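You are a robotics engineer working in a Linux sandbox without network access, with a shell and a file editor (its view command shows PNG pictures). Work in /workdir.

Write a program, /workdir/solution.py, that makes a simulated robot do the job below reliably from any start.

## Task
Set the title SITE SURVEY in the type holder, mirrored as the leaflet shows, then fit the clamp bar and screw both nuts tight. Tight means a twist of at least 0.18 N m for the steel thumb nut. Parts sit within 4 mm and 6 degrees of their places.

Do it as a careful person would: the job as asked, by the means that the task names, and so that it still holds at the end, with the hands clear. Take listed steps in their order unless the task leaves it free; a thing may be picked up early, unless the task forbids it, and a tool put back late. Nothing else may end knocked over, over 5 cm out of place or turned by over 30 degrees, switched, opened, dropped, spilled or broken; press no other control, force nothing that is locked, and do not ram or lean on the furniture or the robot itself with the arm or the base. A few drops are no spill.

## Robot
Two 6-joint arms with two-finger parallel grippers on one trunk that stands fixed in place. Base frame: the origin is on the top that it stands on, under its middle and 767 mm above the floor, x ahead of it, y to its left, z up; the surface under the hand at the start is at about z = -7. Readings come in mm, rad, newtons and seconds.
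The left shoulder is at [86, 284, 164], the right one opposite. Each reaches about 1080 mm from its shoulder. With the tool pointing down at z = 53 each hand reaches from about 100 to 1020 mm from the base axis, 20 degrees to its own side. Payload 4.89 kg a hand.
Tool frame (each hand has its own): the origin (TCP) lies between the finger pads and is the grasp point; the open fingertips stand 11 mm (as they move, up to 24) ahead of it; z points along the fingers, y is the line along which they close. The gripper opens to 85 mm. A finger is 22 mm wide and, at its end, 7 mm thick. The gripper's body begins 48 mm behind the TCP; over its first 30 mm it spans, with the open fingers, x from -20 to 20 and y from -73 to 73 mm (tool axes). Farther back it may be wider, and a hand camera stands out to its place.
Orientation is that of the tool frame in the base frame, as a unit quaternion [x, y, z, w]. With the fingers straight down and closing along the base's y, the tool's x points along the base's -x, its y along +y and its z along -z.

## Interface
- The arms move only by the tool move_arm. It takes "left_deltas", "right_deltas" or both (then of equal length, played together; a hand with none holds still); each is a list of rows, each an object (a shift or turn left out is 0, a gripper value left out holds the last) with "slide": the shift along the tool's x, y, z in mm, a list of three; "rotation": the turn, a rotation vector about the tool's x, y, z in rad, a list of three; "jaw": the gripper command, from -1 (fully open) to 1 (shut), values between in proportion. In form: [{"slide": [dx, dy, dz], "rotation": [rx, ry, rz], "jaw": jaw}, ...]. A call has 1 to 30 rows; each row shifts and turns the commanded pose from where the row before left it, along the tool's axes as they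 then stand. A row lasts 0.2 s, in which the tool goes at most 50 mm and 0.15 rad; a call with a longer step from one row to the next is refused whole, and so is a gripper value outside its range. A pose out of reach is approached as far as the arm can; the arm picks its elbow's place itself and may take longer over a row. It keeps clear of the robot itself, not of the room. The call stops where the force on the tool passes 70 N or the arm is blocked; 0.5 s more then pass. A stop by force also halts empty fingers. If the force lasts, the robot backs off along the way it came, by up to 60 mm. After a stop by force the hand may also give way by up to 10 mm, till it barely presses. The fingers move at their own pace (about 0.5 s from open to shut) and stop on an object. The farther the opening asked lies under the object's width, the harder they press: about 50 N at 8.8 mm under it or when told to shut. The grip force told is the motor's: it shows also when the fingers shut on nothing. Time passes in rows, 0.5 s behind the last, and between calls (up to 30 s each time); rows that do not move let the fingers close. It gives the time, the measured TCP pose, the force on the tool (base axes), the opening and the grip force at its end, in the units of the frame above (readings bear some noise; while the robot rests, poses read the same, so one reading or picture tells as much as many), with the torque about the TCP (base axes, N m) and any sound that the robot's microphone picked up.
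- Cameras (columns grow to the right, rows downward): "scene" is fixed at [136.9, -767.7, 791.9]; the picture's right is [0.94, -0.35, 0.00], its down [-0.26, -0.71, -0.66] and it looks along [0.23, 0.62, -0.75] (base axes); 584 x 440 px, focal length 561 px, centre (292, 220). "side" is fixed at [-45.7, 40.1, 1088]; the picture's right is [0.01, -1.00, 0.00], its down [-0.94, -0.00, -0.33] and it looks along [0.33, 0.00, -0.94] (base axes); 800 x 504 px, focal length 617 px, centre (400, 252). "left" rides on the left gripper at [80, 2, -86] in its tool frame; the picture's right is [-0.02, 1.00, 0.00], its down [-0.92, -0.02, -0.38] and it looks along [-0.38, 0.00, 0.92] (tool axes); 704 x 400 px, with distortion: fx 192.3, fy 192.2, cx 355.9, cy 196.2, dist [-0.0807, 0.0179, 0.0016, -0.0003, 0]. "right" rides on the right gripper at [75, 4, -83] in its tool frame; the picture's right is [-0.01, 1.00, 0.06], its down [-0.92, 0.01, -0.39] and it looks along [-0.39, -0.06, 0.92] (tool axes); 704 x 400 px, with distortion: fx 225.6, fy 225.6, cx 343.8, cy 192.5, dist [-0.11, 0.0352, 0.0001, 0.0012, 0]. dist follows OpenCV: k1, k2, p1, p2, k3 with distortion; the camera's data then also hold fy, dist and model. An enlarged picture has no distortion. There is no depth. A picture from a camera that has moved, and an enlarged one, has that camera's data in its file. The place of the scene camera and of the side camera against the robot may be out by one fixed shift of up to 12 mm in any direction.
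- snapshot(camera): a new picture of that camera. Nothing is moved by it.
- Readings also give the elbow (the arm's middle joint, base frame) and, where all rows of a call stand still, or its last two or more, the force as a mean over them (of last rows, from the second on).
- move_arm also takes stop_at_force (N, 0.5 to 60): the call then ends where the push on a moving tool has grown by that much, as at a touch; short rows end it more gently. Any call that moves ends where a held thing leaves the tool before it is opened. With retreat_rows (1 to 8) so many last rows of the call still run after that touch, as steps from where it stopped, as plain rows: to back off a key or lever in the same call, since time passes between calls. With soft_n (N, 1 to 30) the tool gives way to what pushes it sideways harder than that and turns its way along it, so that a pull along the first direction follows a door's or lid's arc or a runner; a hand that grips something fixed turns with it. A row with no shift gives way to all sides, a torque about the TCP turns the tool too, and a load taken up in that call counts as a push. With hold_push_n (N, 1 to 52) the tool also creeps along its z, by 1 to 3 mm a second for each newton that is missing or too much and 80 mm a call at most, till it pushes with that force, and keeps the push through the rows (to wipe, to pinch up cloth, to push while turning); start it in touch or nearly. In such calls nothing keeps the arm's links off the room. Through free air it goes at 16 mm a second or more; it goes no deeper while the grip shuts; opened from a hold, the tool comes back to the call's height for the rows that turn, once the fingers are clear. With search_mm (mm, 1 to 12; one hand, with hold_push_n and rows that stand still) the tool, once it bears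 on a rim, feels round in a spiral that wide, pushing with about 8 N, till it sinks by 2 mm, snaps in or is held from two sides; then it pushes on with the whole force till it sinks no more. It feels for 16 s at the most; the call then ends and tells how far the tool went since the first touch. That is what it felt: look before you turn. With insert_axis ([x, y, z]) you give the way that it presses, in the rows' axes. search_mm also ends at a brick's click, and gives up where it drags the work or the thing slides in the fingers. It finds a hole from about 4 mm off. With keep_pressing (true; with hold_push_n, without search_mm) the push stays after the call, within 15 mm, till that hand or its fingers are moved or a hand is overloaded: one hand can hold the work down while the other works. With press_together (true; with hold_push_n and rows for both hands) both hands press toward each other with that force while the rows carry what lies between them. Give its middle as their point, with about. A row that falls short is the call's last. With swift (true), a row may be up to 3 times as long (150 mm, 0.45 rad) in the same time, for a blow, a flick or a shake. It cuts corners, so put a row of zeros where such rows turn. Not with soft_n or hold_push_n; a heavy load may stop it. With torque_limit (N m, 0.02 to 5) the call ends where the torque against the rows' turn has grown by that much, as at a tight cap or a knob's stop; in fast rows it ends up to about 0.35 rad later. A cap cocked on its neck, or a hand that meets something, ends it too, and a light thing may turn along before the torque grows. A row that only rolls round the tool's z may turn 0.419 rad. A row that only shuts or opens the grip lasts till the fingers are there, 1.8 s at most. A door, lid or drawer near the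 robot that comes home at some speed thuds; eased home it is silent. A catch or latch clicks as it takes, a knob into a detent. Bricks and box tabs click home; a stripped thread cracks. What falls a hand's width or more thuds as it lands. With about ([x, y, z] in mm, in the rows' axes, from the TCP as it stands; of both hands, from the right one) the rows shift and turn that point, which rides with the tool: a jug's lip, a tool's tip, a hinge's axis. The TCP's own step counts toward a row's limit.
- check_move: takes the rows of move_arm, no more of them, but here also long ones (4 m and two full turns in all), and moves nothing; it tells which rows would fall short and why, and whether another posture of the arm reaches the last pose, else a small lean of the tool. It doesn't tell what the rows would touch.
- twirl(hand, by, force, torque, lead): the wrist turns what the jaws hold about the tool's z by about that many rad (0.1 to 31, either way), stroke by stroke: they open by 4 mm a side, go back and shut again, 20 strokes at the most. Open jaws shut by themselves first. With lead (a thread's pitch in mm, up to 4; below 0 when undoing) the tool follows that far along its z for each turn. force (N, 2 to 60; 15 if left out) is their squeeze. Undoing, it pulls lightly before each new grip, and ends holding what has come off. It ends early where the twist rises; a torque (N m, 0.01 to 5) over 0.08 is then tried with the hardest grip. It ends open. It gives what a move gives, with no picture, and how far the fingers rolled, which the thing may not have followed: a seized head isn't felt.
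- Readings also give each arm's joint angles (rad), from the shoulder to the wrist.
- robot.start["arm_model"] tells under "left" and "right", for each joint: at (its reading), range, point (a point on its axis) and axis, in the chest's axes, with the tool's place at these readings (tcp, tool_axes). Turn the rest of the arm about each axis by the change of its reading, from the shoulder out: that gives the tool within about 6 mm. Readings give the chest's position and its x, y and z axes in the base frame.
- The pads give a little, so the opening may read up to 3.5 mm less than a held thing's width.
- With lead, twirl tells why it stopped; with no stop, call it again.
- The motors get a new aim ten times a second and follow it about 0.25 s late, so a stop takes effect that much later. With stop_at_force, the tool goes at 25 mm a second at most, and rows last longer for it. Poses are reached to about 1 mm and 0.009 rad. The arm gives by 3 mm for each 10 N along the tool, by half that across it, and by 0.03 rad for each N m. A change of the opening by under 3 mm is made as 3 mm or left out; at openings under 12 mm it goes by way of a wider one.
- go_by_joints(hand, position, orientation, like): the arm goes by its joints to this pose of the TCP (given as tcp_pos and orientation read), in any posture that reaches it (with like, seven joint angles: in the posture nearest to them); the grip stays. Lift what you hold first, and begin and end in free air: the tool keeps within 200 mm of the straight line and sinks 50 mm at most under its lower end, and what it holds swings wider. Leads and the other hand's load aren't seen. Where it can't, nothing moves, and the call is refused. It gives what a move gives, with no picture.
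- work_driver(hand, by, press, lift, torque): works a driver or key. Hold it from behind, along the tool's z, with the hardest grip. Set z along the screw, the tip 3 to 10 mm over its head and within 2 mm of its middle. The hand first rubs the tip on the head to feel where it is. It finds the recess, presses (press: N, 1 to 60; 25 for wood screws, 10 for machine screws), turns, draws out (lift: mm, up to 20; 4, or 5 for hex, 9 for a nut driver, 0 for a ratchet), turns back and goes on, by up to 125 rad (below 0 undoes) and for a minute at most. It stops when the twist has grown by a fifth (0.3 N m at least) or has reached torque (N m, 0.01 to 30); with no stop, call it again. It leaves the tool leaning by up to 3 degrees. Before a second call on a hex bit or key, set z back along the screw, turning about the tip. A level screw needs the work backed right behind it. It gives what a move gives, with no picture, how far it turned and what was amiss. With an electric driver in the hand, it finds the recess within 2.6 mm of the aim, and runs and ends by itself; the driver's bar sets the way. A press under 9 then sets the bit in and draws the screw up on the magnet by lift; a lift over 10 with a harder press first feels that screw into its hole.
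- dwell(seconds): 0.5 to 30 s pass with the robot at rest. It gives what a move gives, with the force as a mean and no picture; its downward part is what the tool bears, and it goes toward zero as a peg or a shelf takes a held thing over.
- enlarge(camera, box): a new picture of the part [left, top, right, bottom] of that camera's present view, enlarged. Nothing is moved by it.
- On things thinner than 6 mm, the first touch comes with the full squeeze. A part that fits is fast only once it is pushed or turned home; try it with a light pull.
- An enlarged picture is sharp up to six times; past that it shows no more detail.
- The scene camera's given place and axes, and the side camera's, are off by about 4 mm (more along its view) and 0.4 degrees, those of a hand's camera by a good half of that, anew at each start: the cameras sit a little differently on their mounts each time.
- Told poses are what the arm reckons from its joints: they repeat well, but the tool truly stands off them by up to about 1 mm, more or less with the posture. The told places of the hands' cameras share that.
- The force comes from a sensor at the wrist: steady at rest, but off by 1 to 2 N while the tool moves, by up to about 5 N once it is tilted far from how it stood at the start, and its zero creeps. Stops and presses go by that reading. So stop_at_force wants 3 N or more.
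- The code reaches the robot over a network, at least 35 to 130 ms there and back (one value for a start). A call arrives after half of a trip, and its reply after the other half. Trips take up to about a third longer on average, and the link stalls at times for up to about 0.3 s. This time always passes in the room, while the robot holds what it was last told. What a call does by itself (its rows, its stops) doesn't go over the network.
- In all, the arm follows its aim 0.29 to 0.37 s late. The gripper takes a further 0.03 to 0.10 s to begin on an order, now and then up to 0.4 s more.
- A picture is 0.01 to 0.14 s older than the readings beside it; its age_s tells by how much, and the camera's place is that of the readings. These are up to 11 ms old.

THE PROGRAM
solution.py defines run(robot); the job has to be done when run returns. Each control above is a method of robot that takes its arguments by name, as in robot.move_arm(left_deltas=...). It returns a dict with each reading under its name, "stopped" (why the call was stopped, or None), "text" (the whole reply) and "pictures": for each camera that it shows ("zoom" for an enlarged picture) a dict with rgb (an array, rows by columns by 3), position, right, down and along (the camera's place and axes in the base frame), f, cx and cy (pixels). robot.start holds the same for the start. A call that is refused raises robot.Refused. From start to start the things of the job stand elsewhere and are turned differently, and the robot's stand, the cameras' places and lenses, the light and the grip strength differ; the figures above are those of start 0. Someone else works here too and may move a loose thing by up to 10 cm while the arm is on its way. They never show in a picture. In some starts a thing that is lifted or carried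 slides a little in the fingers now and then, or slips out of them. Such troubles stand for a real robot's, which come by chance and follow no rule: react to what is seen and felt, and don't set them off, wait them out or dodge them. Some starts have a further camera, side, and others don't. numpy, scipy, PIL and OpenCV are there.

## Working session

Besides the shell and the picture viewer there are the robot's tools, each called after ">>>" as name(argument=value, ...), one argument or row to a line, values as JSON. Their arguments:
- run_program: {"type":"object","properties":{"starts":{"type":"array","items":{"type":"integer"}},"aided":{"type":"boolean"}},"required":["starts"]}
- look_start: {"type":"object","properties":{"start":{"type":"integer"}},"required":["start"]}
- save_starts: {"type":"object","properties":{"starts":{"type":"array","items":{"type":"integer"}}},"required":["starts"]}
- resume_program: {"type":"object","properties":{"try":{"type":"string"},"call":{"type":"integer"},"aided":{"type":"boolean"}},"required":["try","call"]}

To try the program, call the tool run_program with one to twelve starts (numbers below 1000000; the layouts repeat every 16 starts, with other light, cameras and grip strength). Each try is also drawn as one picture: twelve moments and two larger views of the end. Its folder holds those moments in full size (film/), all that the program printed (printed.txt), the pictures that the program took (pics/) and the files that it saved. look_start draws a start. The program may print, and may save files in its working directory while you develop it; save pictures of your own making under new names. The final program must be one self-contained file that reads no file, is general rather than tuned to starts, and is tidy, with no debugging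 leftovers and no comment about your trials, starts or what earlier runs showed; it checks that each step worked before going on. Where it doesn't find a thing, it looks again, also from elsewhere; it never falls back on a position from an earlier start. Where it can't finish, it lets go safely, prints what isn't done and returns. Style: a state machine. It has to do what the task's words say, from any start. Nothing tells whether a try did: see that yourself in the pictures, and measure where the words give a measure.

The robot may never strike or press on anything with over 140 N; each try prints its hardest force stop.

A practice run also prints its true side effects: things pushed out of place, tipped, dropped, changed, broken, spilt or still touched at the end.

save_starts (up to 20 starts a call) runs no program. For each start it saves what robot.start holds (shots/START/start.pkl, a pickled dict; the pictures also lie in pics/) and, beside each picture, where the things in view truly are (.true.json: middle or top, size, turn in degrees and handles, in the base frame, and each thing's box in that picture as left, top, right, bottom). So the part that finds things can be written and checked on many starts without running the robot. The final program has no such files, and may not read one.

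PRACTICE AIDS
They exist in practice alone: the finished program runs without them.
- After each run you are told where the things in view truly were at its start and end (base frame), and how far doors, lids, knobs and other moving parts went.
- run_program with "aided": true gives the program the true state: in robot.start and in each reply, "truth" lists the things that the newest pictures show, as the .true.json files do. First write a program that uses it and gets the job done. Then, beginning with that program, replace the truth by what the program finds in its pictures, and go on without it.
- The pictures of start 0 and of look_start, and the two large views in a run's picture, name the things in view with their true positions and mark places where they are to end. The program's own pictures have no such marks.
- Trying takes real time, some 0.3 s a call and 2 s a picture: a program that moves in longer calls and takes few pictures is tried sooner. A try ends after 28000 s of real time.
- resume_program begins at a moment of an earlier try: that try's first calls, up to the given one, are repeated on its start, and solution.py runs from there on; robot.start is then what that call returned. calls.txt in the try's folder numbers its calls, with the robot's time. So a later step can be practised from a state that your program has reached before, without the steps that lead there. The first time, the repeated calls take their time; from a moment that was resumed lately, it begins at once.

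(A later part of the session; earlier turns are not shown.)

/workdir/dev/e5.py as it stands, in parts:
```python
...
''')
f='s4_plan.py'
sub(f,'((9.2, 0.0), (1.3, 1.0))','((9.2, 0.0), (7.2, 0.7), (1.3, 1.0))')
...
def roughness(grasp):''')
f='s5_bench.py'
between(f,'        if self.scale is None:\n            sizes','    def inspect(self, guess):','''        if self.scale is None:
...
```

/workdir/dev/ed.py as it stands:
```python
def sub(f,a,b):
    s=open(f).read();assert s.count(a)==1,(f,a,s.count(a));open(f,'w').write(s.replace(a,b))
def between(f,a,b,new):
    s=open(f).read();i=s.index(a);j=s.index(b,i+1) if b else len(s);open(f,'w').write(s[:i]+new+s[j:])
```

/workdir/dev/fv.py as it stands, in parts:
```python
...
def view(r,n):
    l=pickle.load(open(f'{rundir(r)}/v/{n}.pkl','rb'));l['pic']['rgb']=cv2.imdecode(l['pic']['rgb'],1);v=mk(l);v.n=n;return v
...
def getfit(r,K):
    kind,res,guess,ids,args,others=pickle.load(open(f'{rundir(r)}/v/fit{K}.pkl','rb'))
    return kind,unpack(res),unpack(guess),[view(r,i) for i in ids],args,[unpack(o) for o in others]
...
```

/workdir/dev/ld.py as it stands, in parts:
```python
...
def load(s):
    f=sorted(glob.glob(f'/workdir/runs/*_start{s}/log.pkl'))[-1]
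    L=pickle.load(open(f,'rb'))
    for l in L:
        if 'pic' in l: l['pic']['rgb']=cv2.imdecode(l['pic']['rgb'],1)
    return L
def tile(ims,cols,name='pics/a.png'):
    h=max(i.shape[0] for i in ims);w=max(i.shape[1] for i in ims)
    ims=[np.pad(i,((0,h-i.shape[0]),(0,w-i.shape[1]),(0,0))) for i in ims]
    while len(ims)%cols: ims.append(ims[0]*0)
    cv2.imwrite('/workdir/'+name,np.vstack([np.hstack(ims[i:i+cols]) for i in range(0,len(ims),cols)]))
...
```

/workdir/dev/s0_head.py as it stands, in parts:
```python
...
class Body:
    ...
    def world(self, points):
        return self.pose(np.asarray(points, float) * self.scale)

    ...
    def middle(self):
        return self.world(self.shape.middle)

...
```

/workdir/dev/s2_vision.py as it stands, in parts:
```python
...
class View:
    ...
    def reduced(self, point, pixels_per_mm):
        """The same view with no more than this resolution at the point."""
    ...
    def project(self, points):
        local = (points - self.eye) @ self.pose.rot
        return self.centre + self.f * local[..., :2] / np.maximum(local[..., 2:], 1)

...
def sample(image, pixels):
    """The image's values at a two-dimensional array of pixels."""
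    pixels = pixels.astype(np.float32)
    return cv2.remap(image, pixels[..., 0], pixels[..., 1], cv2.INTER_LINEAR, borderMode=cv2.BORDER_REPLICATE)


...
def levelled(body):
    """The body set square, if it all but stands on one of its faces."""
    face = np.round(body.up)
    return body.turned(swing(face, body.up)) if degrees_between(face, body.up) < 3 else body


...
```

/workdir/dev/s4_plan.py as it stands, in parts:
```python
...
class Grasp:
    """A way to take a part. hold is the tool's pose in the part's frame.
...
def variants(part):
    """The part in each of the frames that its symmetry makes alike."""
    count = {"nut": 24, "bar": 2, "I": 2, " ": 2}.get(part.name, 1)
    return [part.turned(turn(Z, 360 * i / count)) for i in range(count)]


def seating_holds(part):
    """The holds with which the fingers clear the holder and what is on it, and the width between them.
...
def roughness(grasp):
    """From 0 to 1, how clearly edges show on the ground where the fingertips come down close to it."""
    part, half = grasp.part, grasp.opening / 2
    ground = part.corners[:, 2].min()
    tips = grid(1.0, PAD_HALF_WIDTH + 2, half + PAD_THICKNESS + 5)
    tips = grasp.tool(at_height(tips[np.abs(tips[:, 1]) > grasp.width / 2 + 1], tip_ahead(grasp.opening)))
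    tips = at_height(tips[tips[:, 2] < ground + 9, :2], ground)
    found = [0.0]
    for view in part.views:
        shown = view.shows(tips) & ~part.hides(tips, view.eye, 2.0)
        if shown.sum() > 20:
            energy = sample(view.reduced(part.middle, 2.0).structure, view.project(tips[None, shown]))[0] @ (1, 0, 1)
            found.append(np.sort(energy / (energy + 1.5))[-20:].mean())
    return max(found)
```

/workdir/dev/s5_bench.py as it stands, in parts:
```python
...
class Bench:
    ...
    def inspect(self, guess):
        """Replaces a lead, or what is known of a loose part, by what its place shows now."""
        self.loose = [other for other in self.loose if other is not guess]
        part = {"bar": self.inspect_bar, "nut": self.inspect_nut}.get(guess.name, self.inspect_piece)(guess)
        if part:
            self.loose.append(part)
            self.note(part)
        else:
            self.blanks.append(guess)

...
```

>>> run_program(
  starts=[1008,1009,1011,1012,1013,1014,1015,1016,1019,1020,1021,1023],
)

```text
start 1008: the program ran to its end; ended at 1389 s after 774 calls; force stops 0; side effects: none; picture: runs/025_start1008/film.png
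truly, at the start (base frame, mm): type holder middle [351.0, -40.0, 7.0], turned 1.0 degrees; brass letter s middle [211.0, 250.0, 4.0], turned 68.0 degrees; brass letter i middle [301.0, -372.0, 10.0], turned 57.0 degrees; brass letter t middle [410.0, 184.0, 11.0], turned -3.0 degrees; brass letter e middle [227.0, 121.0, 4.0], turned 14.0 degrees; brass space middle [402.0, -296.0, 9.0], turned 56.0 degrees; brass letter s middle [414.0, 262.0, 11.0], turned 35.0 degrees; brass letter u middle [391.0, 289.0, 11.0], turned 8.0 degrees; brass letter r middle [364.0, -480.0, 4.0], turned -12.0 degrees; brass letter v middle [222.0, 313.0, 4.0], turned 40.0 degrees; brass letter e middle [187.0, -419.0, 10.0], turned -156.0 degrees; brass letter y middle [373.0, 75.0, 4.0], turned 2.0 degrees; clamp bar middle [218.0, -205.0, 6.0], turned -24.0 degrees; steel thumb nut middle [351.0, -326.0, 4.0], turned 63.0 degrees; steel thumb nut middle [210.0, -321.0, 4.0], turned 116.0 degrees; type leaflet middle [628.0, -186.0, 120.0], turned -93.0 degrees
truly, at the end (base frame, mm): type holder middle [351.0, -40.0, 7.0], turned 1.0 degrees; brass letter s middle [362.0, -32.0, 15.0], turned 1.0 degrees; brass letter i middle [412.0, -31.0, 15.0], turned 1.0 degrees; brass letter t middle [400.0, -31.0, 15.0], turned 1.0 degrees; brass letter e middle [386.0, -32.0, 15.0], turned 1.0 degrees; brass space middle [374.0, -32.0, 13.0], turned -179.0 degrees; brass letter s middle [423.0, -31.0, 15.0], turned 1.0 degrees; brass letter u middle [348.0, -33.0, 15.0], turned 1.0 degrees; brass letter r middle [332.0, -33.0, 15.0], turned 1.0 degrees; brass letter v middle [316.0, -33.0, 15.0], turned 1.0 degrees; brass letter e middle [300.0, -34.0, 15.0], turned 1.0 degrees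; brass letter y middle [285.0, -34.0, 15.0], turned 1.0 degrees; clamp bar middle [352.0, -54.0, 16.0], turned -179.0 degrees; steel thumb nut middle [459.0, -52.0, 20.0], turned -153.0 degrees; steel thumb nut middle [244.0, -57.0, 20.0], turned -109.0 degrees; clamp board middle [321.0, -343.0, -1.0], turned -94.0 degrees
truly, parts that move: punch lever turns from 0 (shut) to 25 (open) degrees: -0 at the start, -0 to -0 on the way, -0 at the end
The letter T sits badly in the fingers and is taken anew.
The letter E sits badly in the fingers and is taken anew.
The title is set and clamped.

start 1009: the program ran to its end; ended at 1694 s after 959 calls; force stops 0; side effects: none; picture: runs/025_start1009/film.png
truly, at the start (base frame, mm): type holder middle [393.0, 100.0, 9.0], turned 156.0 degrees; brass letter s middle [388.0, 240.0, 13.0], turned 105.0 degrees; brass letter i middle [454.0, -171.0, 13.0], turned 146.0 degrees; brass letter t middle [527.0, 279.0, 6.0], turned -43.0 degrees; brass letter e middle [476.0, 250.0, 13.0], turned -170.0 degrees; brass space middle [397.0, -216.0, 11.0], turned 166.0 degrees; brass letter s middle [495.0, 370.0, 13.0], turned 164.0 degrees; brass letter u middle [236.0, 359.0, 6.0], turned 81.0 degrees; brass letter r middle [240.0, -344.0, 13.0], turned 180.0 degrees; brass letter v middle [321.0, 436.0, 13.0], turned -47.0 degrees; brass letter e middle [427.0, -255.0, 13.0], turned -33.0 degrees; brass letter y middle [273.0, 277.0, 13.0], turned 53.0 degrees; clamp bar middle [295.0, -305.0, 18.0], turned 174.0 degrees; steel thumb nut middle [227.0, -252.0, 6.0], turned 20.0 degrees; steel thumb nut middle [415.0, -151.0, 6.0], turned 164.0 degrees; punch lever middle [384.0, 798.0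, 106.0], turned to -0.0 degrees (shut 0.0, open 25.0)
truly, at the end (base frame, mm): type holder middle [393.0, 100.0, 9.0], turned 156.0 degrees; brass letter s middle [378.0, 97.0, 18.0], turned 156.0 degrees; brass letter i middle [327.0, 120.0, 18.0], turned 156.0 degrees; brass letter t middle [339.0, 114.0, 18.0], turned 156.0 degrees; brass letter e middle [441.0, 68.0, 18.0], turned 156.0 degrees; brass space middle [366.0, 102.0, 17.0], turned -24.0 degrees; brass letter s middle [315.0, 125.0, 18.0], turned 156.0 degrees; brass letter u middle [392.0, 90.0, 18.0], turned 156.0 degrees; brass letter r middle [409.0, 83.0, 18.0], turned 156.0 degrees; brass letter v middle [425.0, 75.0, 18.0], turned 156.0 degrees; brass letter e middle [353.0, 108.0, 18.0], turned 156.0 degrees; brass letter y middle [458.0, 61.0, 18.0], turned 156.0 degrees; clamp bar middle [399.0, 115.0, 19.0], turned 156.0 degrees; steel thumb nut middle [289.0, 164.0, 24.0], turned 127.0 degrees; steel thumb nut middle [510.0, 64.0, 24.0], turned 120.0 degrees; brass letter n middle [466.0, 379.0, 12.0], turned -96.0 degrees
truly, parts that move: punch lever turns from 0 (shut) to 25 (open) degrees: -0 at the start, -0 to -0 on the way, -0 at the end; old report front cover spine turns from 0 (shut) to 90 (open) degrees: 92.1 at the start, 92.1 to 92.1 on the way, 92.1 at the end
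A place could not be inspected: no hand gets to look there.
A place could not be inspected: no hand gets to look there.
The letter E sits badly in the fingers and is taken anew.
A place could not be inspected: no hand gets to look there.
The thumb nut sits badly in the fingers and is taken anew.
The thumb nut sits badly in the fingers and is taken anew.
The thumb nut sits badly in the fingers and is taken anew.
The title is set and clamped.

start 1011: the program ran to its end; ended at 1185 s after 796 calls; force stops 0; side effects: none; picture: runs/025_start1011/film.png
truly, at the start (base frame, mm): type holder middle [349.0, 26.0, 6.0], turned 1.0 degrees; brass letter s middle [485.0, 224.0, 3.0], turned -124.0 degrees; brass letter i middle [410.0, -230.0, 9.0], turned -141.0 degrees; brass letter t middle [495.0, 161.0, 3.0], turned 178.0 degrees; brass letter e middle [290.0, -248.0, 9.0], turned 103.0 degrees; brass space middle [333.0, 370.0, 8.0], turned 88.0 degrees; brass letter s middle [383.0, 163.0, 9.0], turned -109.0 degrees; brass letter u middle [181.0, 287.0, 3.0], turned 12.0 degrees; brass letter r middle [330.0, -178.0, 3.0], turned -90.0 degrees; brass letter v middle [353.0, -376.0, 9.0], turned 106.0 degrees; brass letter e middle [384.0, -177.0, 3.0], turned -177.0 degrees; brass letter y middle [362.0, -288.0, 9.0], turned -31.0 degrees; clamp bar middle [292.0, 218.0, 12.0], turned 80.0 degrees; steel thumb nut middle [413.0, 297.0, 3.0], turned 122.0 degrees; steel thumb nut middle [344.0, 159.0, 3.0], turned 102.0 degrees; pencil middle [633.0, 395.0, 72.0], turned -10.0 degrees
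truly, at the end (base frame, mm): type holder middle [351.0, 29.0, 6.0], turned 0.0 degrees; brass letter s middle [362.0, 37.0, 14.0], turned 0.0 degrees; brass letter i middle [412.0, 37.0, 14.0], turned -180.0 degrees; brass letter t middle [400.0, 37.0, 14.0], turned 0.0 degrees; brass letter e middle [386.0, 37.0, 14.0], turned 0.0 degrees; brass space middle [374.0, 37.0, 13.0], turned -180.0 degrees; brass letter s middle [423.0, 37.0, 14.0], turned 0.0 degrees; brass letter u middle [348.0, 37.0, 14.0], turned 0.0 degrees; brass letter r middle [332.0, 37.0, 14.0], turned 0.0 degrees; brass letter v middle [315.0, 37.0, 14.0], turned 0.0 degrees; brass letter e middle [300.0, 37.0, 14.0], turned 0.0 degrees; brass letter y middle [284.0, 37.0, 14.0], turned 0.0 degrees; clamp bar middle [351.0, 15.0, 15.0], turned 0.0 degrees; steel thumb nut middle [243.0, 14.0, 19.0], turned 80.0 degrees; steel thumb nut middle [459.0, 15.0, 19.0], turned 100.0 degrees; punch lever middle [262.0, 704.0, 104.0], turned to -0.0 degrees (shut 0.0, open 25.0)
truly, parts that move: punch lever turns from 0 (shut) to 25 (open) degrees: -0 at the start, -0 to -0 on the way, -0 at the end
PICK: the fingers did not close on the letter T.
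The title is set and clamped.

start 1012: the program ran to its end; ended at 1495 s after 875 calls; force stops 0; side effects: none; picture: runs/025_start1012/film.png
truly, at the start (base frame, mm): type holder middle [314.0, 27.0, 8.0], turned -46.0 degrees; brass letter s middle [239.0, 323.0, 12.0], turned 6.0 degrees; brass letter i middle [360.0, -379.0, 6.0], turned 37.0 degrees; brass letter t middle [442.0, 165.0, 6.0], turned -39.0 degrees; brass letter e middle [430.0, 230.0, 6.0], turned 1.0 degrees; brass space middle [451.0, -269.0, 10.0], turned -58.0 degrees; brass letter s middle [265.0, -286.0, 12.0], turned 162.0 degrees; brass letter u middle [143.0, 277.0, 6.0], turned 2.0 degrees; brass letter r middle [167.0, -294.0, 6.0], turned -82.0 degrees; brass letter v middle [290.0, 335.0, 12.0], turned 26.0 degrees; brass letter e middle [281.0, 280.0, 12.0], turned 28.0 degrees; brass letter y middle [235.0, 252.0, 12.0], turned -143.0 degrees; clamp bar middle [307.0, -339.0, 17.0], turned -172.0 degrees; steel thumb nut middle [264.0, -191.0, 5.0], turned 59.0 degrees; steel thumb nut middle [301.0, -382.0, -1.0], turned 38.0 degrees; pencil middle [631.0, 473.0, 72.0], turned 33.0 degrees
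truly, at the end (base frame, mm): type holder middle [313.0, 25.0, 8.0], turned -46.0 degrees; brass letter s middle [371.0, -24.0, 17.0], turned -46.0 degrees; brass letter i middle [363.0, -16.0, 17.0], turned -46.0 degrees; brass letter t middle [354.0, -6.0, 17.0], turned -46.0 degrees; brass letter e middle [281.0, 70.0, 17.0], turned -46.0 degrees; brass space middle [335.0, 14.0, 15.0], turned 134.0 degrees; brass letter s middle [327.0, 22.0, 17.0], turned -46.0 degrees; brass letter u middle [316.0, 34.0, 17.0], turned -46.0 degrees; brass letter r middle [304.0, 46.0, 17.0], turned -46.0 degrees; brass letter v middle [292.0, 58.0, 17.0], turned -46.0 degrees; brass letter e middle [344.0, 4.0, 17.0], turned -46.0 degrees; brass letter y middle [269.0, 83.0, 17.0], turned -46.0 degrees; clamp bar middle [302.0, 16.0, 18.0], turned -46.0 degrees; steel thumb nut middle [222.0, 98.0, 22.0], turned 71.0 degrees; steel thumb nut middle [381.0, -68.0, 22.0], turned 41.0 degrees; brass letter n middle [324.0, 389.0, 12.0], turned -75.0 degrees
truly, parts that move: old report foot prong turns from 0 (shut) to 90 (open) degrees: 90 at the start, 90 to 90 on the way, 90 at the end; old report foot prong root turns from 0 (shut) to 75 (open) degrees: -0 at the start, -0 to -0 on the way, -0 at the end
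The letter Y sits badly in the fingers and is taken anew.
The title is set and clamped.

start 1013: the program ran to its end; ended at 1213 s after 688 calls; force stops 0; side effects: none; picture: runs/025_start1013/film.png
truly, at the start (base frame, mm): type holder middle [331.0, 72.0, 8.0], turned -126.0 degrees; brass letter s middle [433.0, 390.0, 6.0], turned -72.0 degrees; brass letter i middle [289.0, -105.0, 6.0], turned -104.0 degrees; brass letter t middle [498.0, -335.0, 12.0], turned 4.0 degrees; brass letter e middle [248.0, 235.0, 12.0], turned -3.0 degrees; brass space middle [403.0, -150.0, 10.0], turned -111.0 degrees; brass letter s middle [158.0, 231.0, 6.0], turned 173.0 degrees; brass letter u middle [155.0, 177.0, 6.0], turned -36.0 degrees; brass letter r middle [410.0, 287.0, 12.0], turned 47.0 degrees; brass letter v middle [364.0, 346.0, 12.0], turned 84.0 degrees; brass letter e middle [356.0, -178.0, 12.0], turned 102.0 degrees; brass letter y middle [185.0, 394.0, 12.0], turned 74.0 degrees; clamp bar middle [388.0, -309.0, 17.0], turned 5.0 degrees; steel thumb nut middle [255.0, -166.0, 5.0], turned -74.0 degrees; steel thumb nut middle [193.0, -122.0, -1.0], turned -146.0 degrees; pencil middle [615.0, 537.0, 73.0], turned -13.0 degrees
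truly, at the end (base frame, mm): type holder middle [330.0, 72.0, 8.0], turned -126.0 degrees; brass letter s middle [290.0, 3.0, 17.0], turned -126.0 degrees; brass letter i middle [298.0, 13.0, 17.0], turned -126.0 degrees; brass letter t middle [305.0, 23.0, 17.0], turned -126.0 degrees; brass letter e middle [314.0, 36.0, 17.0], turned -126.0 degrees; brass space middle [322.0, 47.0, 16.0], turned 54.0 degrees; brass letter s middle [330.0, 57.0, 17.0], turned -126.0 degrees; brass letter u middle [339.0, 70.0, 17.0], turned -126.0 degrees; brass letter r middle [350.0, 84.0, 17.0], turned -126.0 degrees; brass letter v middle [360.0, 99.0, 17.0], turned -126.0 degrees; brass letter e middle [370.0, 112.0, 17.0], turned -126.0 degrees; brass letter y middle [380.0, 127.0, 17.0], turned -126.0 degrees; clamp bar middle [318.0, 82.0, 18.0], turned -126.0 degrees; steel thumb nut middle [388.0, 178.0, 22.0], turned -101.0 degrees; steel thumb nut middle [247.0, -15.0, 22.0], turned -158.0 degrees; brass letter n middle [349.0, 428.0, 10.0], turned -80.0 degrees
The title is set and clamped.

start 1014: the program did not end by itself; ended at 247 s after 188 calls; force stops 0; side effects: none; picture: runs/025_start1014/film.png
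truly, at the start (base frame, mm): type holder middle [356.0, 22.0, 11.0], turned -179.0 degrees; brass letter s middle [220.0, 346.0, 9.0], turned -124.0 degrees; brass letter i middle [481.0, -215.0, 15.0], turned -156.0 degrees; brass letter t middle [402.0, -307.0, 15.0], turned -121.0 degrees; brass letter e middle [481.0, 183.0, 15.0], turned -92.0 degrees; brass space middle [349.0, -306.0, 13.0], turned -41.0 degrees; brass letter s middle [341.0, 309.0, 15.0], turned -102.0 degrees; brass letter u middle [365.0, 416.0, 9.0], turned 135.0 degrees; brass letter r middle [382.0, -216.0, 15.0], turned -45.0 degrees; brass letter v middle [503.0, 252.0, 12.0], turned 134.0 degrees; brass letter e middle [431.0, 289.0, 15.0], turned -132.0 degrees; brass letter y middle [357.0, 187.0, 15.0], turned -42.0 degrees; clamp bar middle [186.0, -308.0, 14.0], turned 168.0 degrees; steel thumb nut middle [183.0, -150.0, 3.0], turned -72.0 degrees; steel thumb nut middle [381.0, -361.0, 9.0], turned -28.0 degrees; pencil middle [696.0, 361.0, 78.0], turned -40.0 degrees
truly, at the end (base frame, mm): type holder middle [356.0, 22.0, 11.0], turned -179.0 degrees; brass letter s middle [220.0, 346.0, 9.0], turned -124.0 degrees; brass letter i middle [481.0, -215.0, 15.0], turned -156.0 degrees; brass letter t middle [402.0, -307.0, 15.0], turned -121.0 degrees; brass letter e middle [481.0, 183.0, 15.0], turned -92.0 degrees; brass space middle [349.0, -306.0, 13.0], turned -41.0 degrees; brass letter s middle [341.0, 309.0, 15.0], turned -102.0 degrees; brass letter u middle [365.0, 416.0, 9.0], turned 135.0 degrees; brass letter r middle [382.0, -216.0, 15.0], turned -45.0 degrees; brass letter v middle [503.0, 252.0, 12.0], turned 134.0 degrees; brass letter e middle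 [431.0, 289.0, 15.0], turned -132.0 degrees; brass letter y middle [357.0, 187.0, 15.0], turned -42.0 degrees; clamp bar middle [186.0, -308.0, 14.0], turned 168.0 degrees; steel thumb nut middle [183.0, -150.0, 3.0], turned -72.0 degrees; steel thumb nut middle [381.0, -361.0, 9.0], turned -28.0 degrees; type board middle [388.0, 269.0, 1.0], turned -92.0 degrees
truly, parts that move: old report foot prong turns from 0 (shut) to 90 (open) degrees: 90 at the start, 90 to 90 on the way, 90 at the end; old report foot prong root turns from 0 (shut) to 75 (open) degrees: -0 at the start, -0 to -0 on the way, -0 at the end

start 1015: the program ran to its end; ended at 1148 s after 671 calls; force stops 0; side effects: none; picture: runs/025_start1015/film.png
truly, at the start (base frame, mm): type holder middle [360.0, 3.0, 8.0], turned -11.0 degrees; brass letter s middle [271.0, 426.0, 5.0], turned -178.0 degrees; brass letter i middle [476.0, -162.0, 5.0], turned 145.0 degrees; brass letter t middle [533.0, 224.0, 5.0], turned 107.0 degrees; brass letter e middle [367.0, -250.0, 11.0], turned 153.0 degrees; brass space middle [272.0, 216.0, 9.0], turned 155.0 degrees; brass letter s middle [236.0, 186.0, 5.0], turned 23.0 degrees; brass letter u middle [551.0, 356.0, 5.0], turned 49.0 degrees; brass letter r middle [392.0, 314.0, 11.0], turned -106.0 degrees; brass letter v middle [406.0, -262.0, 11.0], turned -16.0 degrees; brass letter e middle [224.0, -336.0, 11.0], turned -104.0 degrees; brass letter y middle [302.0, 245.0, 11.0], turned -94.0 degrees; clamp bar middle [403.0, -366.0, 16.0], turned -50.0 degrees; steel thumb nut middle [302.0, -261.0, 5.0], turned 103.0 degrees; steel thumb nut middle [184.0, -179.0, -2.0], turned -50.0 degrees; type leaflet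 middle [663.0, -75.0, 129.0], turned -89.0 degrees
truly, at the end (base frame, mm): type holder middle [366.0, 0.0, 8.0], turned -12.0 degrees; brass letter s middle [443.0, -9.0, 16.0], turned -12.0 degrees; brass letter i middle [431.0, -6.0, 16.0], turned 168.0 degrees; brass letter t middle [419.0, -4.0, 16.0], turned -12.0 degrees; brass letter e middle [404.0, 0.0, 16.0], turned -12.0 degrees; brass space middle [391.0, 2.0, 14.0], turned 168.0 degrees; brass letter s middle [379.0, 5.0, 16.0], turned -13.0 degrees; brass letter u middle [364.0, 8.0, 16.0], turned -13.0 degrees; brass letter r middle [348.0, 12.0, 16.0], turned -12.0 degrees; brass letter v middle [331.0, 16.0, 16.0], turned -12.0 degrees; brass letter e middle [314.0, 19.0, 16.0], turned -12.0 degrees; brass letter y middle [298.0, 23.0, 16.0], turned -12.0 degrees; clamp bar middle [363.0, -15.0, 17.0], turned 167.0 degrees; steel thumb nut middle [250.0, 10.0, 21.0], turned -42.0 degrees; steel thumb nut middle [475.0, -40.0, 21.0], turned 107.0 degrees; brass letter n middle [466.0, 353.0, 11.0], turned -97.0 degrees
truly, parts that move: old report foot prong turns from 0 (shut) to 90 (open) degrees: 90 at the start, 90 to 90 on the way, 90 at the end
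PICK: the fingers met something on their way down.
The title is set and clamped.

start 1016: the program did not end by itself; ended at 241 s after 175 calls; force stops 0; side effects: none; picture: runs/025_start1016/film.png
truly, at the start (base frame, mm): type holder middle [318.0, -25.0, 7.0], turned -46.0 degrees; brass letter s middle [386.0, -238.0, 11.0], turned 172.0 degrees; brass letter i middle [500.0, -332.0, 11.0], turned -67.0 degrees; brass letter t middle [307.0, 225.0, 11.0], turned -174.0 degrees; brass letter e middle [310.0, 323.0, 11.0], turned 2.0 degrees; brass space middle [340.0, 280.0, 9.0], turned -85.0 degrees; brass letter s middle [516.0, 307.0, 4.0], turned 130.0 degrees; brass letter u middle [219.0, 333.0, 4.0], turned -180.0 degrees; brass letter r middle [198.0, -290.0, 4.0], turned 122.0 degrees; brass letter v middle [469.0, 254.0, 11.0], turned 74.0 degrees; brass letter e middle [469.0, -271.0, 11.0], turned -102.0 degrees; brass letter y middle [265.0, 284.0, 11.0], turned -127.0 degrees; clamp bar middle [390.0, -422.0, 14.0], turned 168.0 degrees; steel thumb nut middle [426.0, -348.0, 4.0], turned -51.0 degrees; steel thumb nut middle [465.0, -379.0, 4.0], turned 116.0 degrees; type leaflet middle [667.0, -16.0, 117.0], turned -77.0 degrees
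truly, at the end (base frame, mm): type holder middle [318.0, -25.0, 7.0], turned -46.0 degrees; brass letter s middle [386.0, -238.0, 11.0], turned 172.0 degrees; brass letter i middle [500.0, -332.0, 11.0], turned -67.0 degrees; brass letter t middle [307.0, 225.0, 11.0], turned -174.0 degrees; brass letter e middle [310.0, 323.0, 11.0], turned 2.0 degrees; brass space middle [340.0, 280.0, 9.0], turned -85.0 degrees; brass letter s middle [516.0, 307.0, 4.0], turned 130.0 degrees; brass letter u middle [219.0, 333.0, 4.0], turned -180.0 degrees; brass letter r middle [198.0, -290.0, 4.0], turned 122.0 degrees; brass letter v middle [469.0, 254.0, 11.0], turned 74.0 degrees; brass letter e middle [469.0, -271.0, 11.0], turned -102.0 degrees; brass letter y middle [265.0, 284.0, 11.0], turned -127.0 degrees; clamp bar middle [390.0, -422.0, 14.0], turned 168.0 degrees; steel thumb nut middle [426.0, -348.0, 4.0], turned -51.0 degrees; steel thumb nut middle [465.0, -379.0, 4.0], turned 116.0 degrees; brass letter n middle [444.0, 302.0, 10.0], turned -90.0 degrees

start 1019: the program ran to its end; ended at 1314 s after 747 calls; force stops 0; side effects: none; picture: runs/025_start1019/film.png
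truly, at the start (base frame, mm): type holder middle [395.0, 14.0, 5.0], turned -27.0 degrees; brass letter s middle [259.0, 281.0, 8.0], turned 160.0 degrees; brass letter i middle [340.0, 273.0, 8.0], turned 133.0 degrees; brass letter t middle [258.0, 132.0, 2.0], turned 49.0 degrees; brass letter e middle [469.0, 336.0, 2.0], turned 125.0 degrees; brass space middle [532.0, -260.0, 6.0], turned -125.0 degrees; brass letter s middle [329.0, -231.0, 8.0], turned 30.0 degrees; brass letter u middle [475.0, 244.0, 2.0], turned 22.0 degrees; brass letter r middle [499.0, -381.0, 2.0], turned 12.0 degrees; brass letter v middle [398.0, 390.0, 8.0], turned 50.0 degrees; brass letter e middle [552.0, -168.0, 2.0], turned -168.0 degrees; brass letter y middle [276.0, 398.0, 2.0], turned -45.0 degrees; clamp bar middle [289.0, -346.0, 6.0], turned -136.0 degrees; steel thumb nut middle [476.0, -245.0, 2.0], turned -168.0 degrees; steel thumb nut middle [250.0, -157.0, -4.0], turned -83.0 degrees; type leaflet middle [675.0, 110.0, 119.0], turned -97.0 degrees
truly, at the end (base frame, mm): type holder middle [399.0, 14.0, 5.0], turned -27.0 degrees; brass letter s middle [467.0, -13.0, 13.0], turned -27.0 degrees; brass letter i middle [457.0, -8.0, 13.0], turned 153.0 degrees; brass letter t middle [446.0, -2.0, 13.0], turned -27.0 degrees; brass letter e middle [433.0, 4.0, 13.0], turned -27.0 degrees; brass space middle [423.0, 10.0, 11.0], turned -27.0 degrees; brass letter s middle [412.0, 15.0, 13.0], turned -28.0 degrees; brass letter u middle [399.0, 22.0, 13.0], turned -28.0 degrees; brass letter r middle [385.0, 29.0, 13.0], turned -28.0 degrees; brass letter v middle [370.0, 37.0, 13.0], turned -28.0 degrees; brass letter e middle [357.0, 44.0, 13.0], turned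 -28.0 degrees; brass letter y middle [342.0, 52.0, 13.0], turned -27.0 degrees; clamp bar middle [392.0, 1.0, 14.0], turned -27.0 degrees; steel thumb nut middle [295.0, 51.0, 18.0], turned 119.0 degrees; steel thumb nut middle [489.0, -49.0, 18.0], turned -170.0 degrees; brass letter n middle [387.0, 354.0, 9.0], turned -80.0 degrees
The thumb nut sits badly in the fingers and is taken anew.
The thumb nut sits badly in the fingers and is taken anew.
The thumb nut sits badly in the fingers and is taken anew.
The title is set and clamped.

start 1020: the program ran to its end; ended at 1529 s after 854 calls; force stops 0; side effects: none; picture: runs/025_start1020/film.png
truly, at the start (base frame, mm): type holder middle [351.0, 3.0, 12.0], turned 161.0 degrees; brass letter s middle [464.0, 110.0, 15.0], turned 21.0 degrees; brass letter i middle [317.0, -438.0, 9.0], turned 151.0 degrees; brass letter t middle [278.0, 271.0, 15.0], turned -167.0 degrees; brass letter e middle [201.0, 117.0, 9.0], turned -81.0 degrees; brass space middle [410.0, -440.0, 8.0], turned -156.0 degrees; brass letter s middle [389.0, 145.0, 15.0], turned 44.0 degrees; brass letter u middle [363.0, -335.0, 15.0], turned -67.0 degrees; brass letter r middle [460.0, 202.0, 15.0], turned -58.0 degrees; brass letter v middle [232.0, 283.0, 9.0], turned 9.0 degrees; brass letter e middle [242.0, -198.0, 9.0], turned 105.0 degrees; brass letter y middle [352.0, 154.0, 15.0], turned -49.0 degrees; clamp bar middle [214.0, -387.0, 11.0], turned -106.0 degrees; steel thumb nut middle [382.0, -291.0, 9.0], turned 12.0 degrees; steel thumb nut middle [466.0, -176.0, 4.0], turned -73.0 degrees; type leaflet middle [655.0, -128.0, 140.0], turned -83.0 degrees
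truly, at the end (base frame, mm): type holder middle [348.0, 2.0, 12.0], turned 161.0 degrees; brass letter s middle [335.0, -1.0, 20.0], turned 161.0 degrees; brass letter i middle [290.0, 15.0, 20.0], turned 161.0 degrees; brass letter t middle [301.0, 11.0, 20.0], turned 161.0 degrees; brass letter e middle [313.0, 6.0, 20.0], turned 161.0 degrees; brass space middle [325.0, 2.0, 18.0], turned 161.0 degrees; brass letter s middle [279.0, 18.0, 20.0], turned 161.0 degrees; brass letter u middle [349.0, -6.0, 20.0], turned 161.0 degrees; brass letter r middle [363.0, -11.0, 20.0], turned 161.0 degrees; brass letter v middle [378.0, -16.0, 20.0], turned 161.0 degrees; brass letter e middle [393.0, -21.0, 20.0], turned 161.0 degrees; brass letter y middle [407.0, -27.0, 20.0], turned 161.0 degrees; clamp bar middle [353.0, 15.0, 21.0], turned -19.0 degrees; steel thumb nut middle [452.0, -19.0, 24.0], turned -161.0 degrees; steel thumb nut middle [253.0, 50.0, 24.0], turned 120.0 degrees; punch lever middle [361.0, 670.0, 110.0], turned to -0.0 degrees (shut 0.0, open 25.0)
truly, parts that move: punch lever turns from 0 (shut) to 25 (open) degrees: -0 at the start, -0 to -0 on the way, -0 at the end
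The thumb nut sits badly in the fingers and is taken anew.
The thumb nut sits badly in the fingers and is taken anew.
The title is set and clamped.

start 1021: the program did not end by itself; ended at 346 s after 251 calls; force stops 0; side effects: th sort6 is still touched; picture: runs/025_start1021/film.png
truly, at the start (base frame, mm): type holder middle [383.0, 25.0, 11.0], turned -119.0 degrees; brass letter s middle [195.0, 277.0, 8.0], turned -75.0 degrees; brass letter i middle [527.0, -369.0, 8.0], turned 45.0 degrees; brass letter t middle [203.0, 419.0, 7.0], turned 2.0 degrees; brass letter e middle [492.0, 227.0, 4.0], turned 27.0 degrees; brass space middle [272.0, -293.0, 12.0], turned -96.0 degrees; brass letter s middle [411.0, 446.0, 8.0], turned -107.0 degrees; brass letter u middle [483.0, 328.0, 8.0], turned 30.0 degrees; brass letter r middle [256.0, 161.0, 14.0], turned -98.0 degrees; brass letter v middle [422.0, -183.0, 14.0], turned -18.0 degrees; brass letter e middle [325.0, -299.0, 14.0], turned -67.0 degrees; brass letter y middle [195.0, 142.0, 8.0], turned 171.0 degrees; clamp bar middle [381.0, -387.0, 12.0], turned -86.0 degrees; steel thumb nut middle [405.0, -167.0, 8.0], turned 50.0 degrees; steel thumb nut middle [246.0, -195.0, 8.0], turned -55.0 degrees; type leaflet middle [686.0, 32.0, 132.0], turned -100.0 degrees
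truly, at the end (base frame, mm): type holder middle [383.0, 25.0, 11.0], turned -119.0 degrees; brass letter s middle [195.0, 277.0, 8.0], turned -75.0 degrees; brass letter i middle [527.0, -369.0, 8.0], turned 45.0 degrees; brass letter t middle [203.0, 419.0, 7.0], turned 2.0 degrees; brass letter e middle [492.0, 227.0, 4.0], turned 27.0 degrees; brass space middle [272.0, -293.0, 12.0], turned -96.0 degrees; brass letter s middle [355.0, -42.0, 20.0], turned -119.0 degrees; brass letter u middle [483.0, 328.0, 8.0], turned 30.0 degrees; brass letter r middle [256.0, 161.0, 14.0], turned -98.0 degrees; brass letter v middle [422.0, -183.0, 14.0], turned -18.0 degrees; brass letter e middle [325.0, -299.0, 14.0], turned -67.0 degrees; brass letter y middle [195.0, 142.0, 8.0], turned 171.0 degrees; clamp bar middle [381.0, -387.0, 12.0], turned -86.0 degrees; steel thumb nut middle [405.0, -167.0, 8.0], turned 50.0 degrees; steel thumb nut middle [246.0, -195.0, 8.0], turned -55.0 degrees; brass letter l middle [473.0, -170.0, 15.0], turned -82.0 degrees
truly, parts that move: old report foot prong turns from 0 (shut) to 90 (open) degrees: 90 at the start, 90 to 90 on the way, 90 at the end
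The letter S sits badly in the fingers and is taken anew.

start 1023: the program ran to its end; ended at 1289 s after 722 calls; force stops 0; side effects: none; picture: runs/025_start1023/film.png
truly, at the start (base frame, mm): type holder middle [400.0, 60.0, 12.0], turned 157.0 degrees; brass letter s middle [338.0, 436.0, 16.0], turned 22.0 degrees; brass letter i middle [285.0, -300.0, 16.0], turned 133.0 degrees; brass letter t middle [480.0, -227.0, 16.0], turned -6.0 degrees; brass letter e middle [369.0, 235.0, 16.0], turned -95.0 degrees; brass space middle [250.0, -193.0, 14.0], turned -132.0 degrees; brass letter s middle [458.0, 394.0, 16.0], turned 11.0 degrees; brass letter u middle [433.0, 292.0, 16.0], turned -14.0 degrees; brass letter r middle [374.0, 391.0, 16.0], turned -159.0 degrees; brass letter v middle [283.0, 282.0, 16.0], turned -53.0 degrees; brass letter e middle [210.0, -209.0, 10.0], turned 119.0 degrees; brass letter y middle [426.0, 413.0, 16.0], turned 149.0 degrees; clamp bar middle [279.0, -345.0, 17.0], turned -6.0 degrees; steel thumb nut middle [278.0, -139.0, 9.0], turned -155.0 degrees; steel thumb nut middle [244.0, -242.0, 9.0], turned -86.0 degrees; type leaflet middle [657.0, -73.0, 142.0], turned -97.0 degrees
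truly, at the end (base frame, mm): type holder middle [399.0, 59.0, 12.0], turned 157.0 degrees; brass letter s middle [328.0, 80.0, 21.0], turned 157.0 degrees; brass letter i middle [339.0, 76.0, 21.0], turned 157.0 degrees; brass letter t middle [350.0, 71.0, 21.0], turned 157.0 degrees; brass letter e middle [363.0, 65.0, 21.0], turned 157.0 degrees; brass space middle [375.0, 61.0, 19.0], turned 157.0 degrees; brass letter s middle [386.0, 56.0, 21.0], turned 157.0 degrees; brass letter u middle [399.0, 50.0, 21.0], turned 157.0 degrees; brass letter r middle [414.0, 44.0, 21.0], turned 157.0 degrees; brass letter v middle [430.0, 38.0, 21.0], turned 157.0 degrees; brass letter e middle [444.0, 31.0, 21.0], turned 157.0 degrees; brass letter y middle [460.0, 25.0, 21.0], turned 157.0 degrees; clamp bar middle [405.0, 72.0, 21.0], turned -23.0 degrees; steel thumb nut middle [303.0, 115.0, 25.0], turned 54.0 degrees; steel thumb nut middle [507.0, 30.0, 25.0], turned 130.0 degrees; brass letter n middle [469.0, 366.0, 17.0], turned -106.0 degrees
The title is set and clamped.
```

```bash
cd /workdir; for s in 1014 1016 1021; do echo == $s; ls -la --time-style=full-iso runs/025_start$s | head -12; cat runs/025_start$s/printed.txt | tail -5; tail -3 runs/025_start$s/calls.txt; tail -4 runs/025_start$s/trace.txt | cut -c1-220; done; free -m; dmesg 2>/dev/null | tail -20
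```

```text
== 1014
total 1656
drwxr-xr-x  5 agent agent    4096 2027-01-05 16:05:51.974380218 +0000 .
drwxr-xr-x 75 agent agent    4096 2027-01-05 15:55:09.086625240 +0000 ..
-rw-r--r--  1 agent agent    3785 1970-01-01 00:00:00.000000000 +0000 calls.txt
drwxr-xr-x  2 agent agent    4096 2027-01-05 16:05:51.942380217 +0000 film
-rw-r--r--  1 agent agent 1550720 1970-01-01 00:00:00.000000000 +0000 film.png
drwxr-xr-x  2 agent agent    4096 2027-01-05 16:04:19.406376314 +0000 pics
-rw-r--r--  1 agent agent       0 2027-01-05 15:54:12.774002412 +0000 printed.txt
-rw-r--r--  1 agent agent  104434 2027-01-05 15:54:12.469470114 +0000 solution.py
-rw-r--r--  1 agent agent    9034 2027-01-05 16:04:17.470376232 +0000 trace.txt
drwxr-xr-x  2 agent agent    4096 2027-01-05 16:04:21.114376386 +0000 v
186 242.2 s check_move
187 246.4 s move_arm
188 246.5 s enlarge
 239.3     mv l 11 [448.1 331.6  72.8] err [ 0.16 -0.38  0.2  -0.11 -0.04  0.17] F [-0.1  0.2  0.4]
 239.3   identify #23 [67, 68] 'N' at [457.3 332.5  14.1] yaw -91.7 up [0. 0. 1.] sc 0.963 score 0.94 0.39
 241.9     mv l 5 [237.7 335.1  69.8] err [ 0.43 -0.25  0.1   0.11 -0.4  -0.07] F [0.5 0.3 0.5]
 246.4     mv l 18 [238.2 334.9  69.4] err [-0.52  0.15  0.32 -0.19 -0.24  0.16] F [0.6 0.7 1. ]
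== 1016
total 1524
drwxr-xr-x  5 agent agent    4096 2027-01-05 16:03:44.946374860 +0000 .
drwxr-xr-x 75 agent agent    4096 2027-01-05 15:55:09.086625240 +0000 ..
-rw-r--r--  1 agent agent    3516 1970-01-01 00:00:00.000000000 +0000 calls.txt
drwxr-xr-x  2 agent agent    4096 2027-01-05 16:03:44.674374849 +0000 film
-rw-r--r--  1 agent agent 1413425 1970-01-01 00:00:00.000000000 +0000 film.png
drwxr-xr-x  2 agent agent    4096 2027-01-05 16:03:31.345227323 +0000 pics
-rw-r--r--  1 agent agent       0 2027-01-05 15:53:34.626349118 +0000 printed.txt
-rw-r--r--  1 agent agent  104434 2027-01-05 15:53:34.318005026 +0000 solution.py
-rw-r--r--  1 agent agent    8454 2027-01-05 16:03:30.415581388 +0000 trace.txt
drwxr-xr-x  2 agent agent    4096 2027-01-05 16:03:31.366374288 +0000 v
173 239.4 s move_arm
174 240.7 s move_arm
175 240.8 s enlarge
 229.6     mv l 35 [251.4 279.8  71.9] err [-0.62 -0.11  1.1   0.03  0.36 -0.06] F [-0.1  0.  -0.1]
 229.6   identify #21 [63, 64] 'Y' at [265.4 283.6  11.2] yaw -126.8 up [0. 0. 1.] sc 1.083 score 0.92 0.34
 232.3     mv l 5 [434.6 300.2  71.7] err [ 0.61  0.15  1.3   0.14 -0.08  0.09] F [-0.5 -0.3 -0.3]
 240.7     mv l 33 [434.4 300.4  71.8] err [-0.13 -0.55  1.2  -0.06 -0.1  -0.22] F [-0.5 -0.1  0. ]
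== 1021
total 1596
drwxr-xr-x  5 agent agent    4096 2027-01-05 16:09:14.194388748 +0000 .
drwxr-xr-x 75 agent agent    4096 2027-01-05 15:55:09.086625240 +0000 ..
-rw-r--r--  1 agent agent    5126 1970-01-01 00:00:00.000000000 +0000 calls.txt
drwxr-xr-x  2 agent agent    4096 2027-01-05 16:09:14.078388743 +0000 film
-rw-r--r--  1 agent agent 1474771 1970-01-01 00:00:00.000000000 +0000 film.png
drwxr-xr-x  2 agent agent    4096 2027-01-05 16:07:09.652354408 +0000 pics
-rw-r--r--  1 agent agent      58 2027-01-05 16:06:38.426382177 +0000 printed.txt
-rw-r--r--  1 agent agent  104434 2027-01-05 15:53:36.001760010 +0000 solution.py
-rw-r--r--  1 agent agent   15141 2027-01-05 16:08:50.446387746 +0000 trace.txt
drwxr-xr-x  2 agent agent    4096 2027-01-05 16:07:09.862383503 +0000 v
The letter S sits badly in the fingers and is taken anew.
249 338.5 s enlarge
250 340.4 s move_arm
251 345.6 s move_arm
 338.4    refit #41 [87] 'S' 0.84 [ 0.16 -0.04 -0.16  0.29 -0.69  0.13]
 338.4   load firm True [-5.6 -0.  26.4] tilt 0.59
 340.4     mv l 6 [356.  -37.3  57.8] err [-0.01  0.09  0.17  0.08  0.05 -0.16] F [ 0.8  0.3 -1.1] off [-2.53 -1.24 12.05]
 345.6     mv l 7 [357.  -37.9  47.9] err [-0.02 -0.34 -0.96  0.08  0.05 -0.16] F [ 0.3  0.4 -0.7] off [-2.5  -0.08  2.15]
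               total        used        free      shared  buff/cache   available
Mem:            3983         379        2941          13         916        3604
Swap:              0           0           0
```

```bash
cd /workdir; grep -h -B4 "!! The thumb nut sits badly" runs/02[25]*/trace.txt | grep -v "mv \|^--\|!!" | cut -c1-190 | head -60
```

```text
 823.3    refit #138 [165] 'nut' 0.73 [-0.03 -0.24 -0.04 -0.01 -0.04  0.  ]
 823.3    locate #139 [165] 'nut' at [492.3 -55.9  56.4] yaw 70.1 up [ 0.04 -0.    1.  ] sc 0.983 score 0.89 [ 2.77 -0.2   1.16  0.   -2.43  0.  ]
 823.3   load firm False [-2.4  0.3 26.2] tilt 2.59
 719.4    refit #125 [180] 'nut' 0.74 [ 0.4   0.02 -0.01 -0.16  0.1  -0.01]
 719.4    locate #126 [180] 'nut' at [464.7  13.8  53. ] yaw -40.3 up [-0.01  0.01  1.  ] sc 0.971 score 0.78 [-0.36  0.02  4.8  -0.    0.85 -0.  ]
 719.4   load firm False [ 0.7 -0.1 21.6] tilt 1.02
 848.1    refit #140 [201] 'nut' 0.70 [-0.37 -0.16 -0.03 -0.08  0.24 -0.01]
 848.1    locate #141 [201] 'nut' at [249.5  36.4  56.7] yaw 40.1 up [ 0.08 -0.    1.  ] sc 0.968 score 0.93 [ 3.15 -0.33  0.59  0.   -4.41  0.  ]
 848.1   load firm False [-3.  -0.4 26.4] tilt 4.41
 878.6    refit #145 [206] 'nut' 0.70 [ 0.39 -0.13 -0.02 -0.13 -0.02 -0.01]
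 878.6    locate #146 [206] 'nut' at [250.1  35.9  57.3] yaw 40.0 up [ 0.06 -0.    1.  ] sc 0.968 score 0.91 [ 3.15 -0.24  1.22  0.   -3.27 -0.  ]
 878.6   load firm False [-2.8 -0.4 25.7] tilt 3.58
1132.7    refit #161 [215] 'nut' 0.79 [-1.36  0.32 -0.08 -0.22  0.38 -0.  ]
1132.7    locate #162 [215] 'nut' at [461.5  37.9  56. ] yaw 150.3 up [ 0.06 -0.    1.  ] sc 0.968 score 0.94 [ 2.45  0.12 -0.06 -0.   -3.44 -0.  ]
1132.7   load firm False [-2.5 -0.3 26.4] tilt 3.44
1063.9    refit #168 [239] 'nut' 0.73 [-0.52  0.67 -0.01 -0.12 -0.16  0.01]
1063.9    locate #169 [239] 'nut' at [ 385.7 -122.7   53.6] yaw 149.9 up [ 0.08 -0.    1.  ] sc 1.084 score 0.94 [ 3.15  0.96  0.34 -0.   -3.87  0.  ]
1063.9   load firm False [-2.9  0.8 25.9] tilt 4.28
1526.5 PLACE_NUT 13 call 1141 cpu 187
1528.7    refit #188 [321] 'nut' 0.80 [ 0.72 -0.5   0.04  0.03 -0.4  -0.01]
1528.7   load firm True [-1.1 -0.  22.5] tilt 0.44
1300.9    refit #169 [217] 'nut' 0.67 [-0.57 -0.13 -0.02  0.21  0.63 -0.01]
1300.9    locate #170 [217] 'nut' at [507.2  67.6  53.5] yaw 110.4 up [0.05 0.   1.  ] sc 1.081 score 0.78 [ 3.76 -0.25 -0.56  0.   -2.94 -0.  ]
1300.9   load firm False [-3.8 -0.2 26.8] tilt 3.03
1330.3    refit #174 [222] 'nut' 0.61 [-0.36 -0.14 -0.03  0.22  0.32  0.  ]
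1330.3    locate #175 [222] 'nut' at [509.2  63.9  58.1] yaw 119.6 up [0.53 0.01 0.85] sc 1.081 score 0.64 [  1.73   0.02   6.11   0.01 -31.9    0.  ]
1330.3   load firm False [ 1.2  0.3 20.8] tilt 32.00
1358.7    refit #180 [227] 'nut' 0.70 [-0.17  0.11 -0.04  0.1   0.3   0.01]
1358.7    locate #181 [227] 'nut' at [508.1  67.9  53.4] yaw 99.8 up [0.05 0.   1.  ] sc 1.081 score 0.89 [ 3.64  0.18 -0.02  0.   -2.86  0.  ]
1358.7   load firm False [-3.5  0.3 26.5] tilt 2.94
 722.9    refit #128 [153] 'nut' 0.73 [-0.04  0.04 -0.01 -0.04 -0.42 -0.02]
 722.9    locate #129 [153] 'nut' at [491.9 -45.9  50.8] yaw 20.2 up [0.09 0.   1.  ] sc 0.972 score 0.76 [ 2.56  0.03  2.07  0.   -5.49  0.  ]
 722.9   load firm False [-2.1  0.  24.9] tilt 5.33
1000.8    refit #144 [162] 'nut' 0.75 [ 0.02 -0.23 -0.06  0.2   0.7  -0.  ]
1000.8    locate #145 [162] 'nut' at [294.1  52.6  48.3] yaw 90.1 up [0.04 0.   1.  ] sc 0.972 score 0.87 [ 3.1  -0.44  0.73  0.   -2.08  0.  ]
1000.8   load firm False [-2.6 -0.4 26.3] tilt 2.28
1026.8 PLACE_NUT 13 call 644 cpu 156
1028.3    refit #149 [167] 'nut' 0.78 [-1.32  0.11 -0.06 -0.08  0.8  -0.01]
1028.3   load firm True [ 1.1 -0.1 22.9] tilt 0.97
 924.6    refit #136 [195] 'nut' 0.75 [-0.71 -0.16  0.02  0.01  0.46 -0.01]
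 924.6    locate #137 [195] 'nut' at [246.9  55.2  56.2] yaw 160.0 up [-0.25  0.    0.97] sc 0.939 score 0.42 [ 7.43 -0.52  2.19  0.   14.5   0.  ]
 924.6   load firm False [ 0.6  0.  22.8] tilt 0.53
 968.1    refit #141 [200] 'nut' 0.74 [-0.4  -0.49  0.01  0.02 -0.01 -0.01]
 968.1    locate #142 [200] 'nut' at [251.5  53.9  64.4] yaw 159.9 up [-0.05 -0.    1.  ] sc 0.939 score 0.57 [ 2.37 -0.22  9.75 -0.    2.71  0.  ]
 968.1   load firm False [ 0.8  0.1 23.3] tilt 0.24
```

```bash
cd /workdir/dev; cat > e8.py <<'E'
from ed import *
sub('s4_plan.py','''            energy = sample(view.reduced(part.middle, 2.0).structure, view.project(tips[None, shown]))[0] @ (1, 0, 1)
''','''            energy = sample(view.structure, view.project(tips[None, shown]))[0] @ (1, 0, 1)
''')
sub('s5_bench.py','''        if part:
            self.loose.append(part)
''','''        if part:
            part.views = tuple(view.reduced(part.middle, 2.0) for view in part.views)
            self.loose.append(part)
''')
E
python3 e8.py; cat > t40.py <<'E'
from fv import *
ims=[];rows=[]
for d in sorted(glob.glob('/workdir/runs/025*')):
    r=d.split('/')[-1];n=0
    for K in range(1,40):
        try: kind,res,guess,ids,args,others=pickle.load(open(f'{d}/v/fit{K}.pkl','rb'))
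        except: break
        if kind=='locate' and res[0]=='nut' and res[5]>0.6 and n<2:
            n+=1
            kind,nut,guess,V,args,others=getfit(r,K)
            nut=levelled(nut);nut.views=tuple(v.reduced(nut.middle,2.0) for v in V)
            holds,w=seating_holds(nut)
            R=[roughness(Grasp(None,a,holds[0],w,w+14)) for a in variants(nut)[:12]]
            v=V[0];im=v.rgb[...,::-1].copy()
            for a,x in zip(variants(nut),R*2):
                p=v.project(a.world([[0,24,0]]))[0].astype(int);cv2.putText(im,str(int(x*10)),(int(p[0])-6,int(p[1])+6),0,.6,(0,0,255),2)
            c=v.project(nut.middle[None])[0];ims.append(cv2.resize(cv2.getRectSubPix(im,(400,400),(float(c[0]),float(c[1]))),(240,240),interpolation=cv2.INTER_AREA))
tile(ims,6)
E
python3 t40.py
```

```text
(no output)
```

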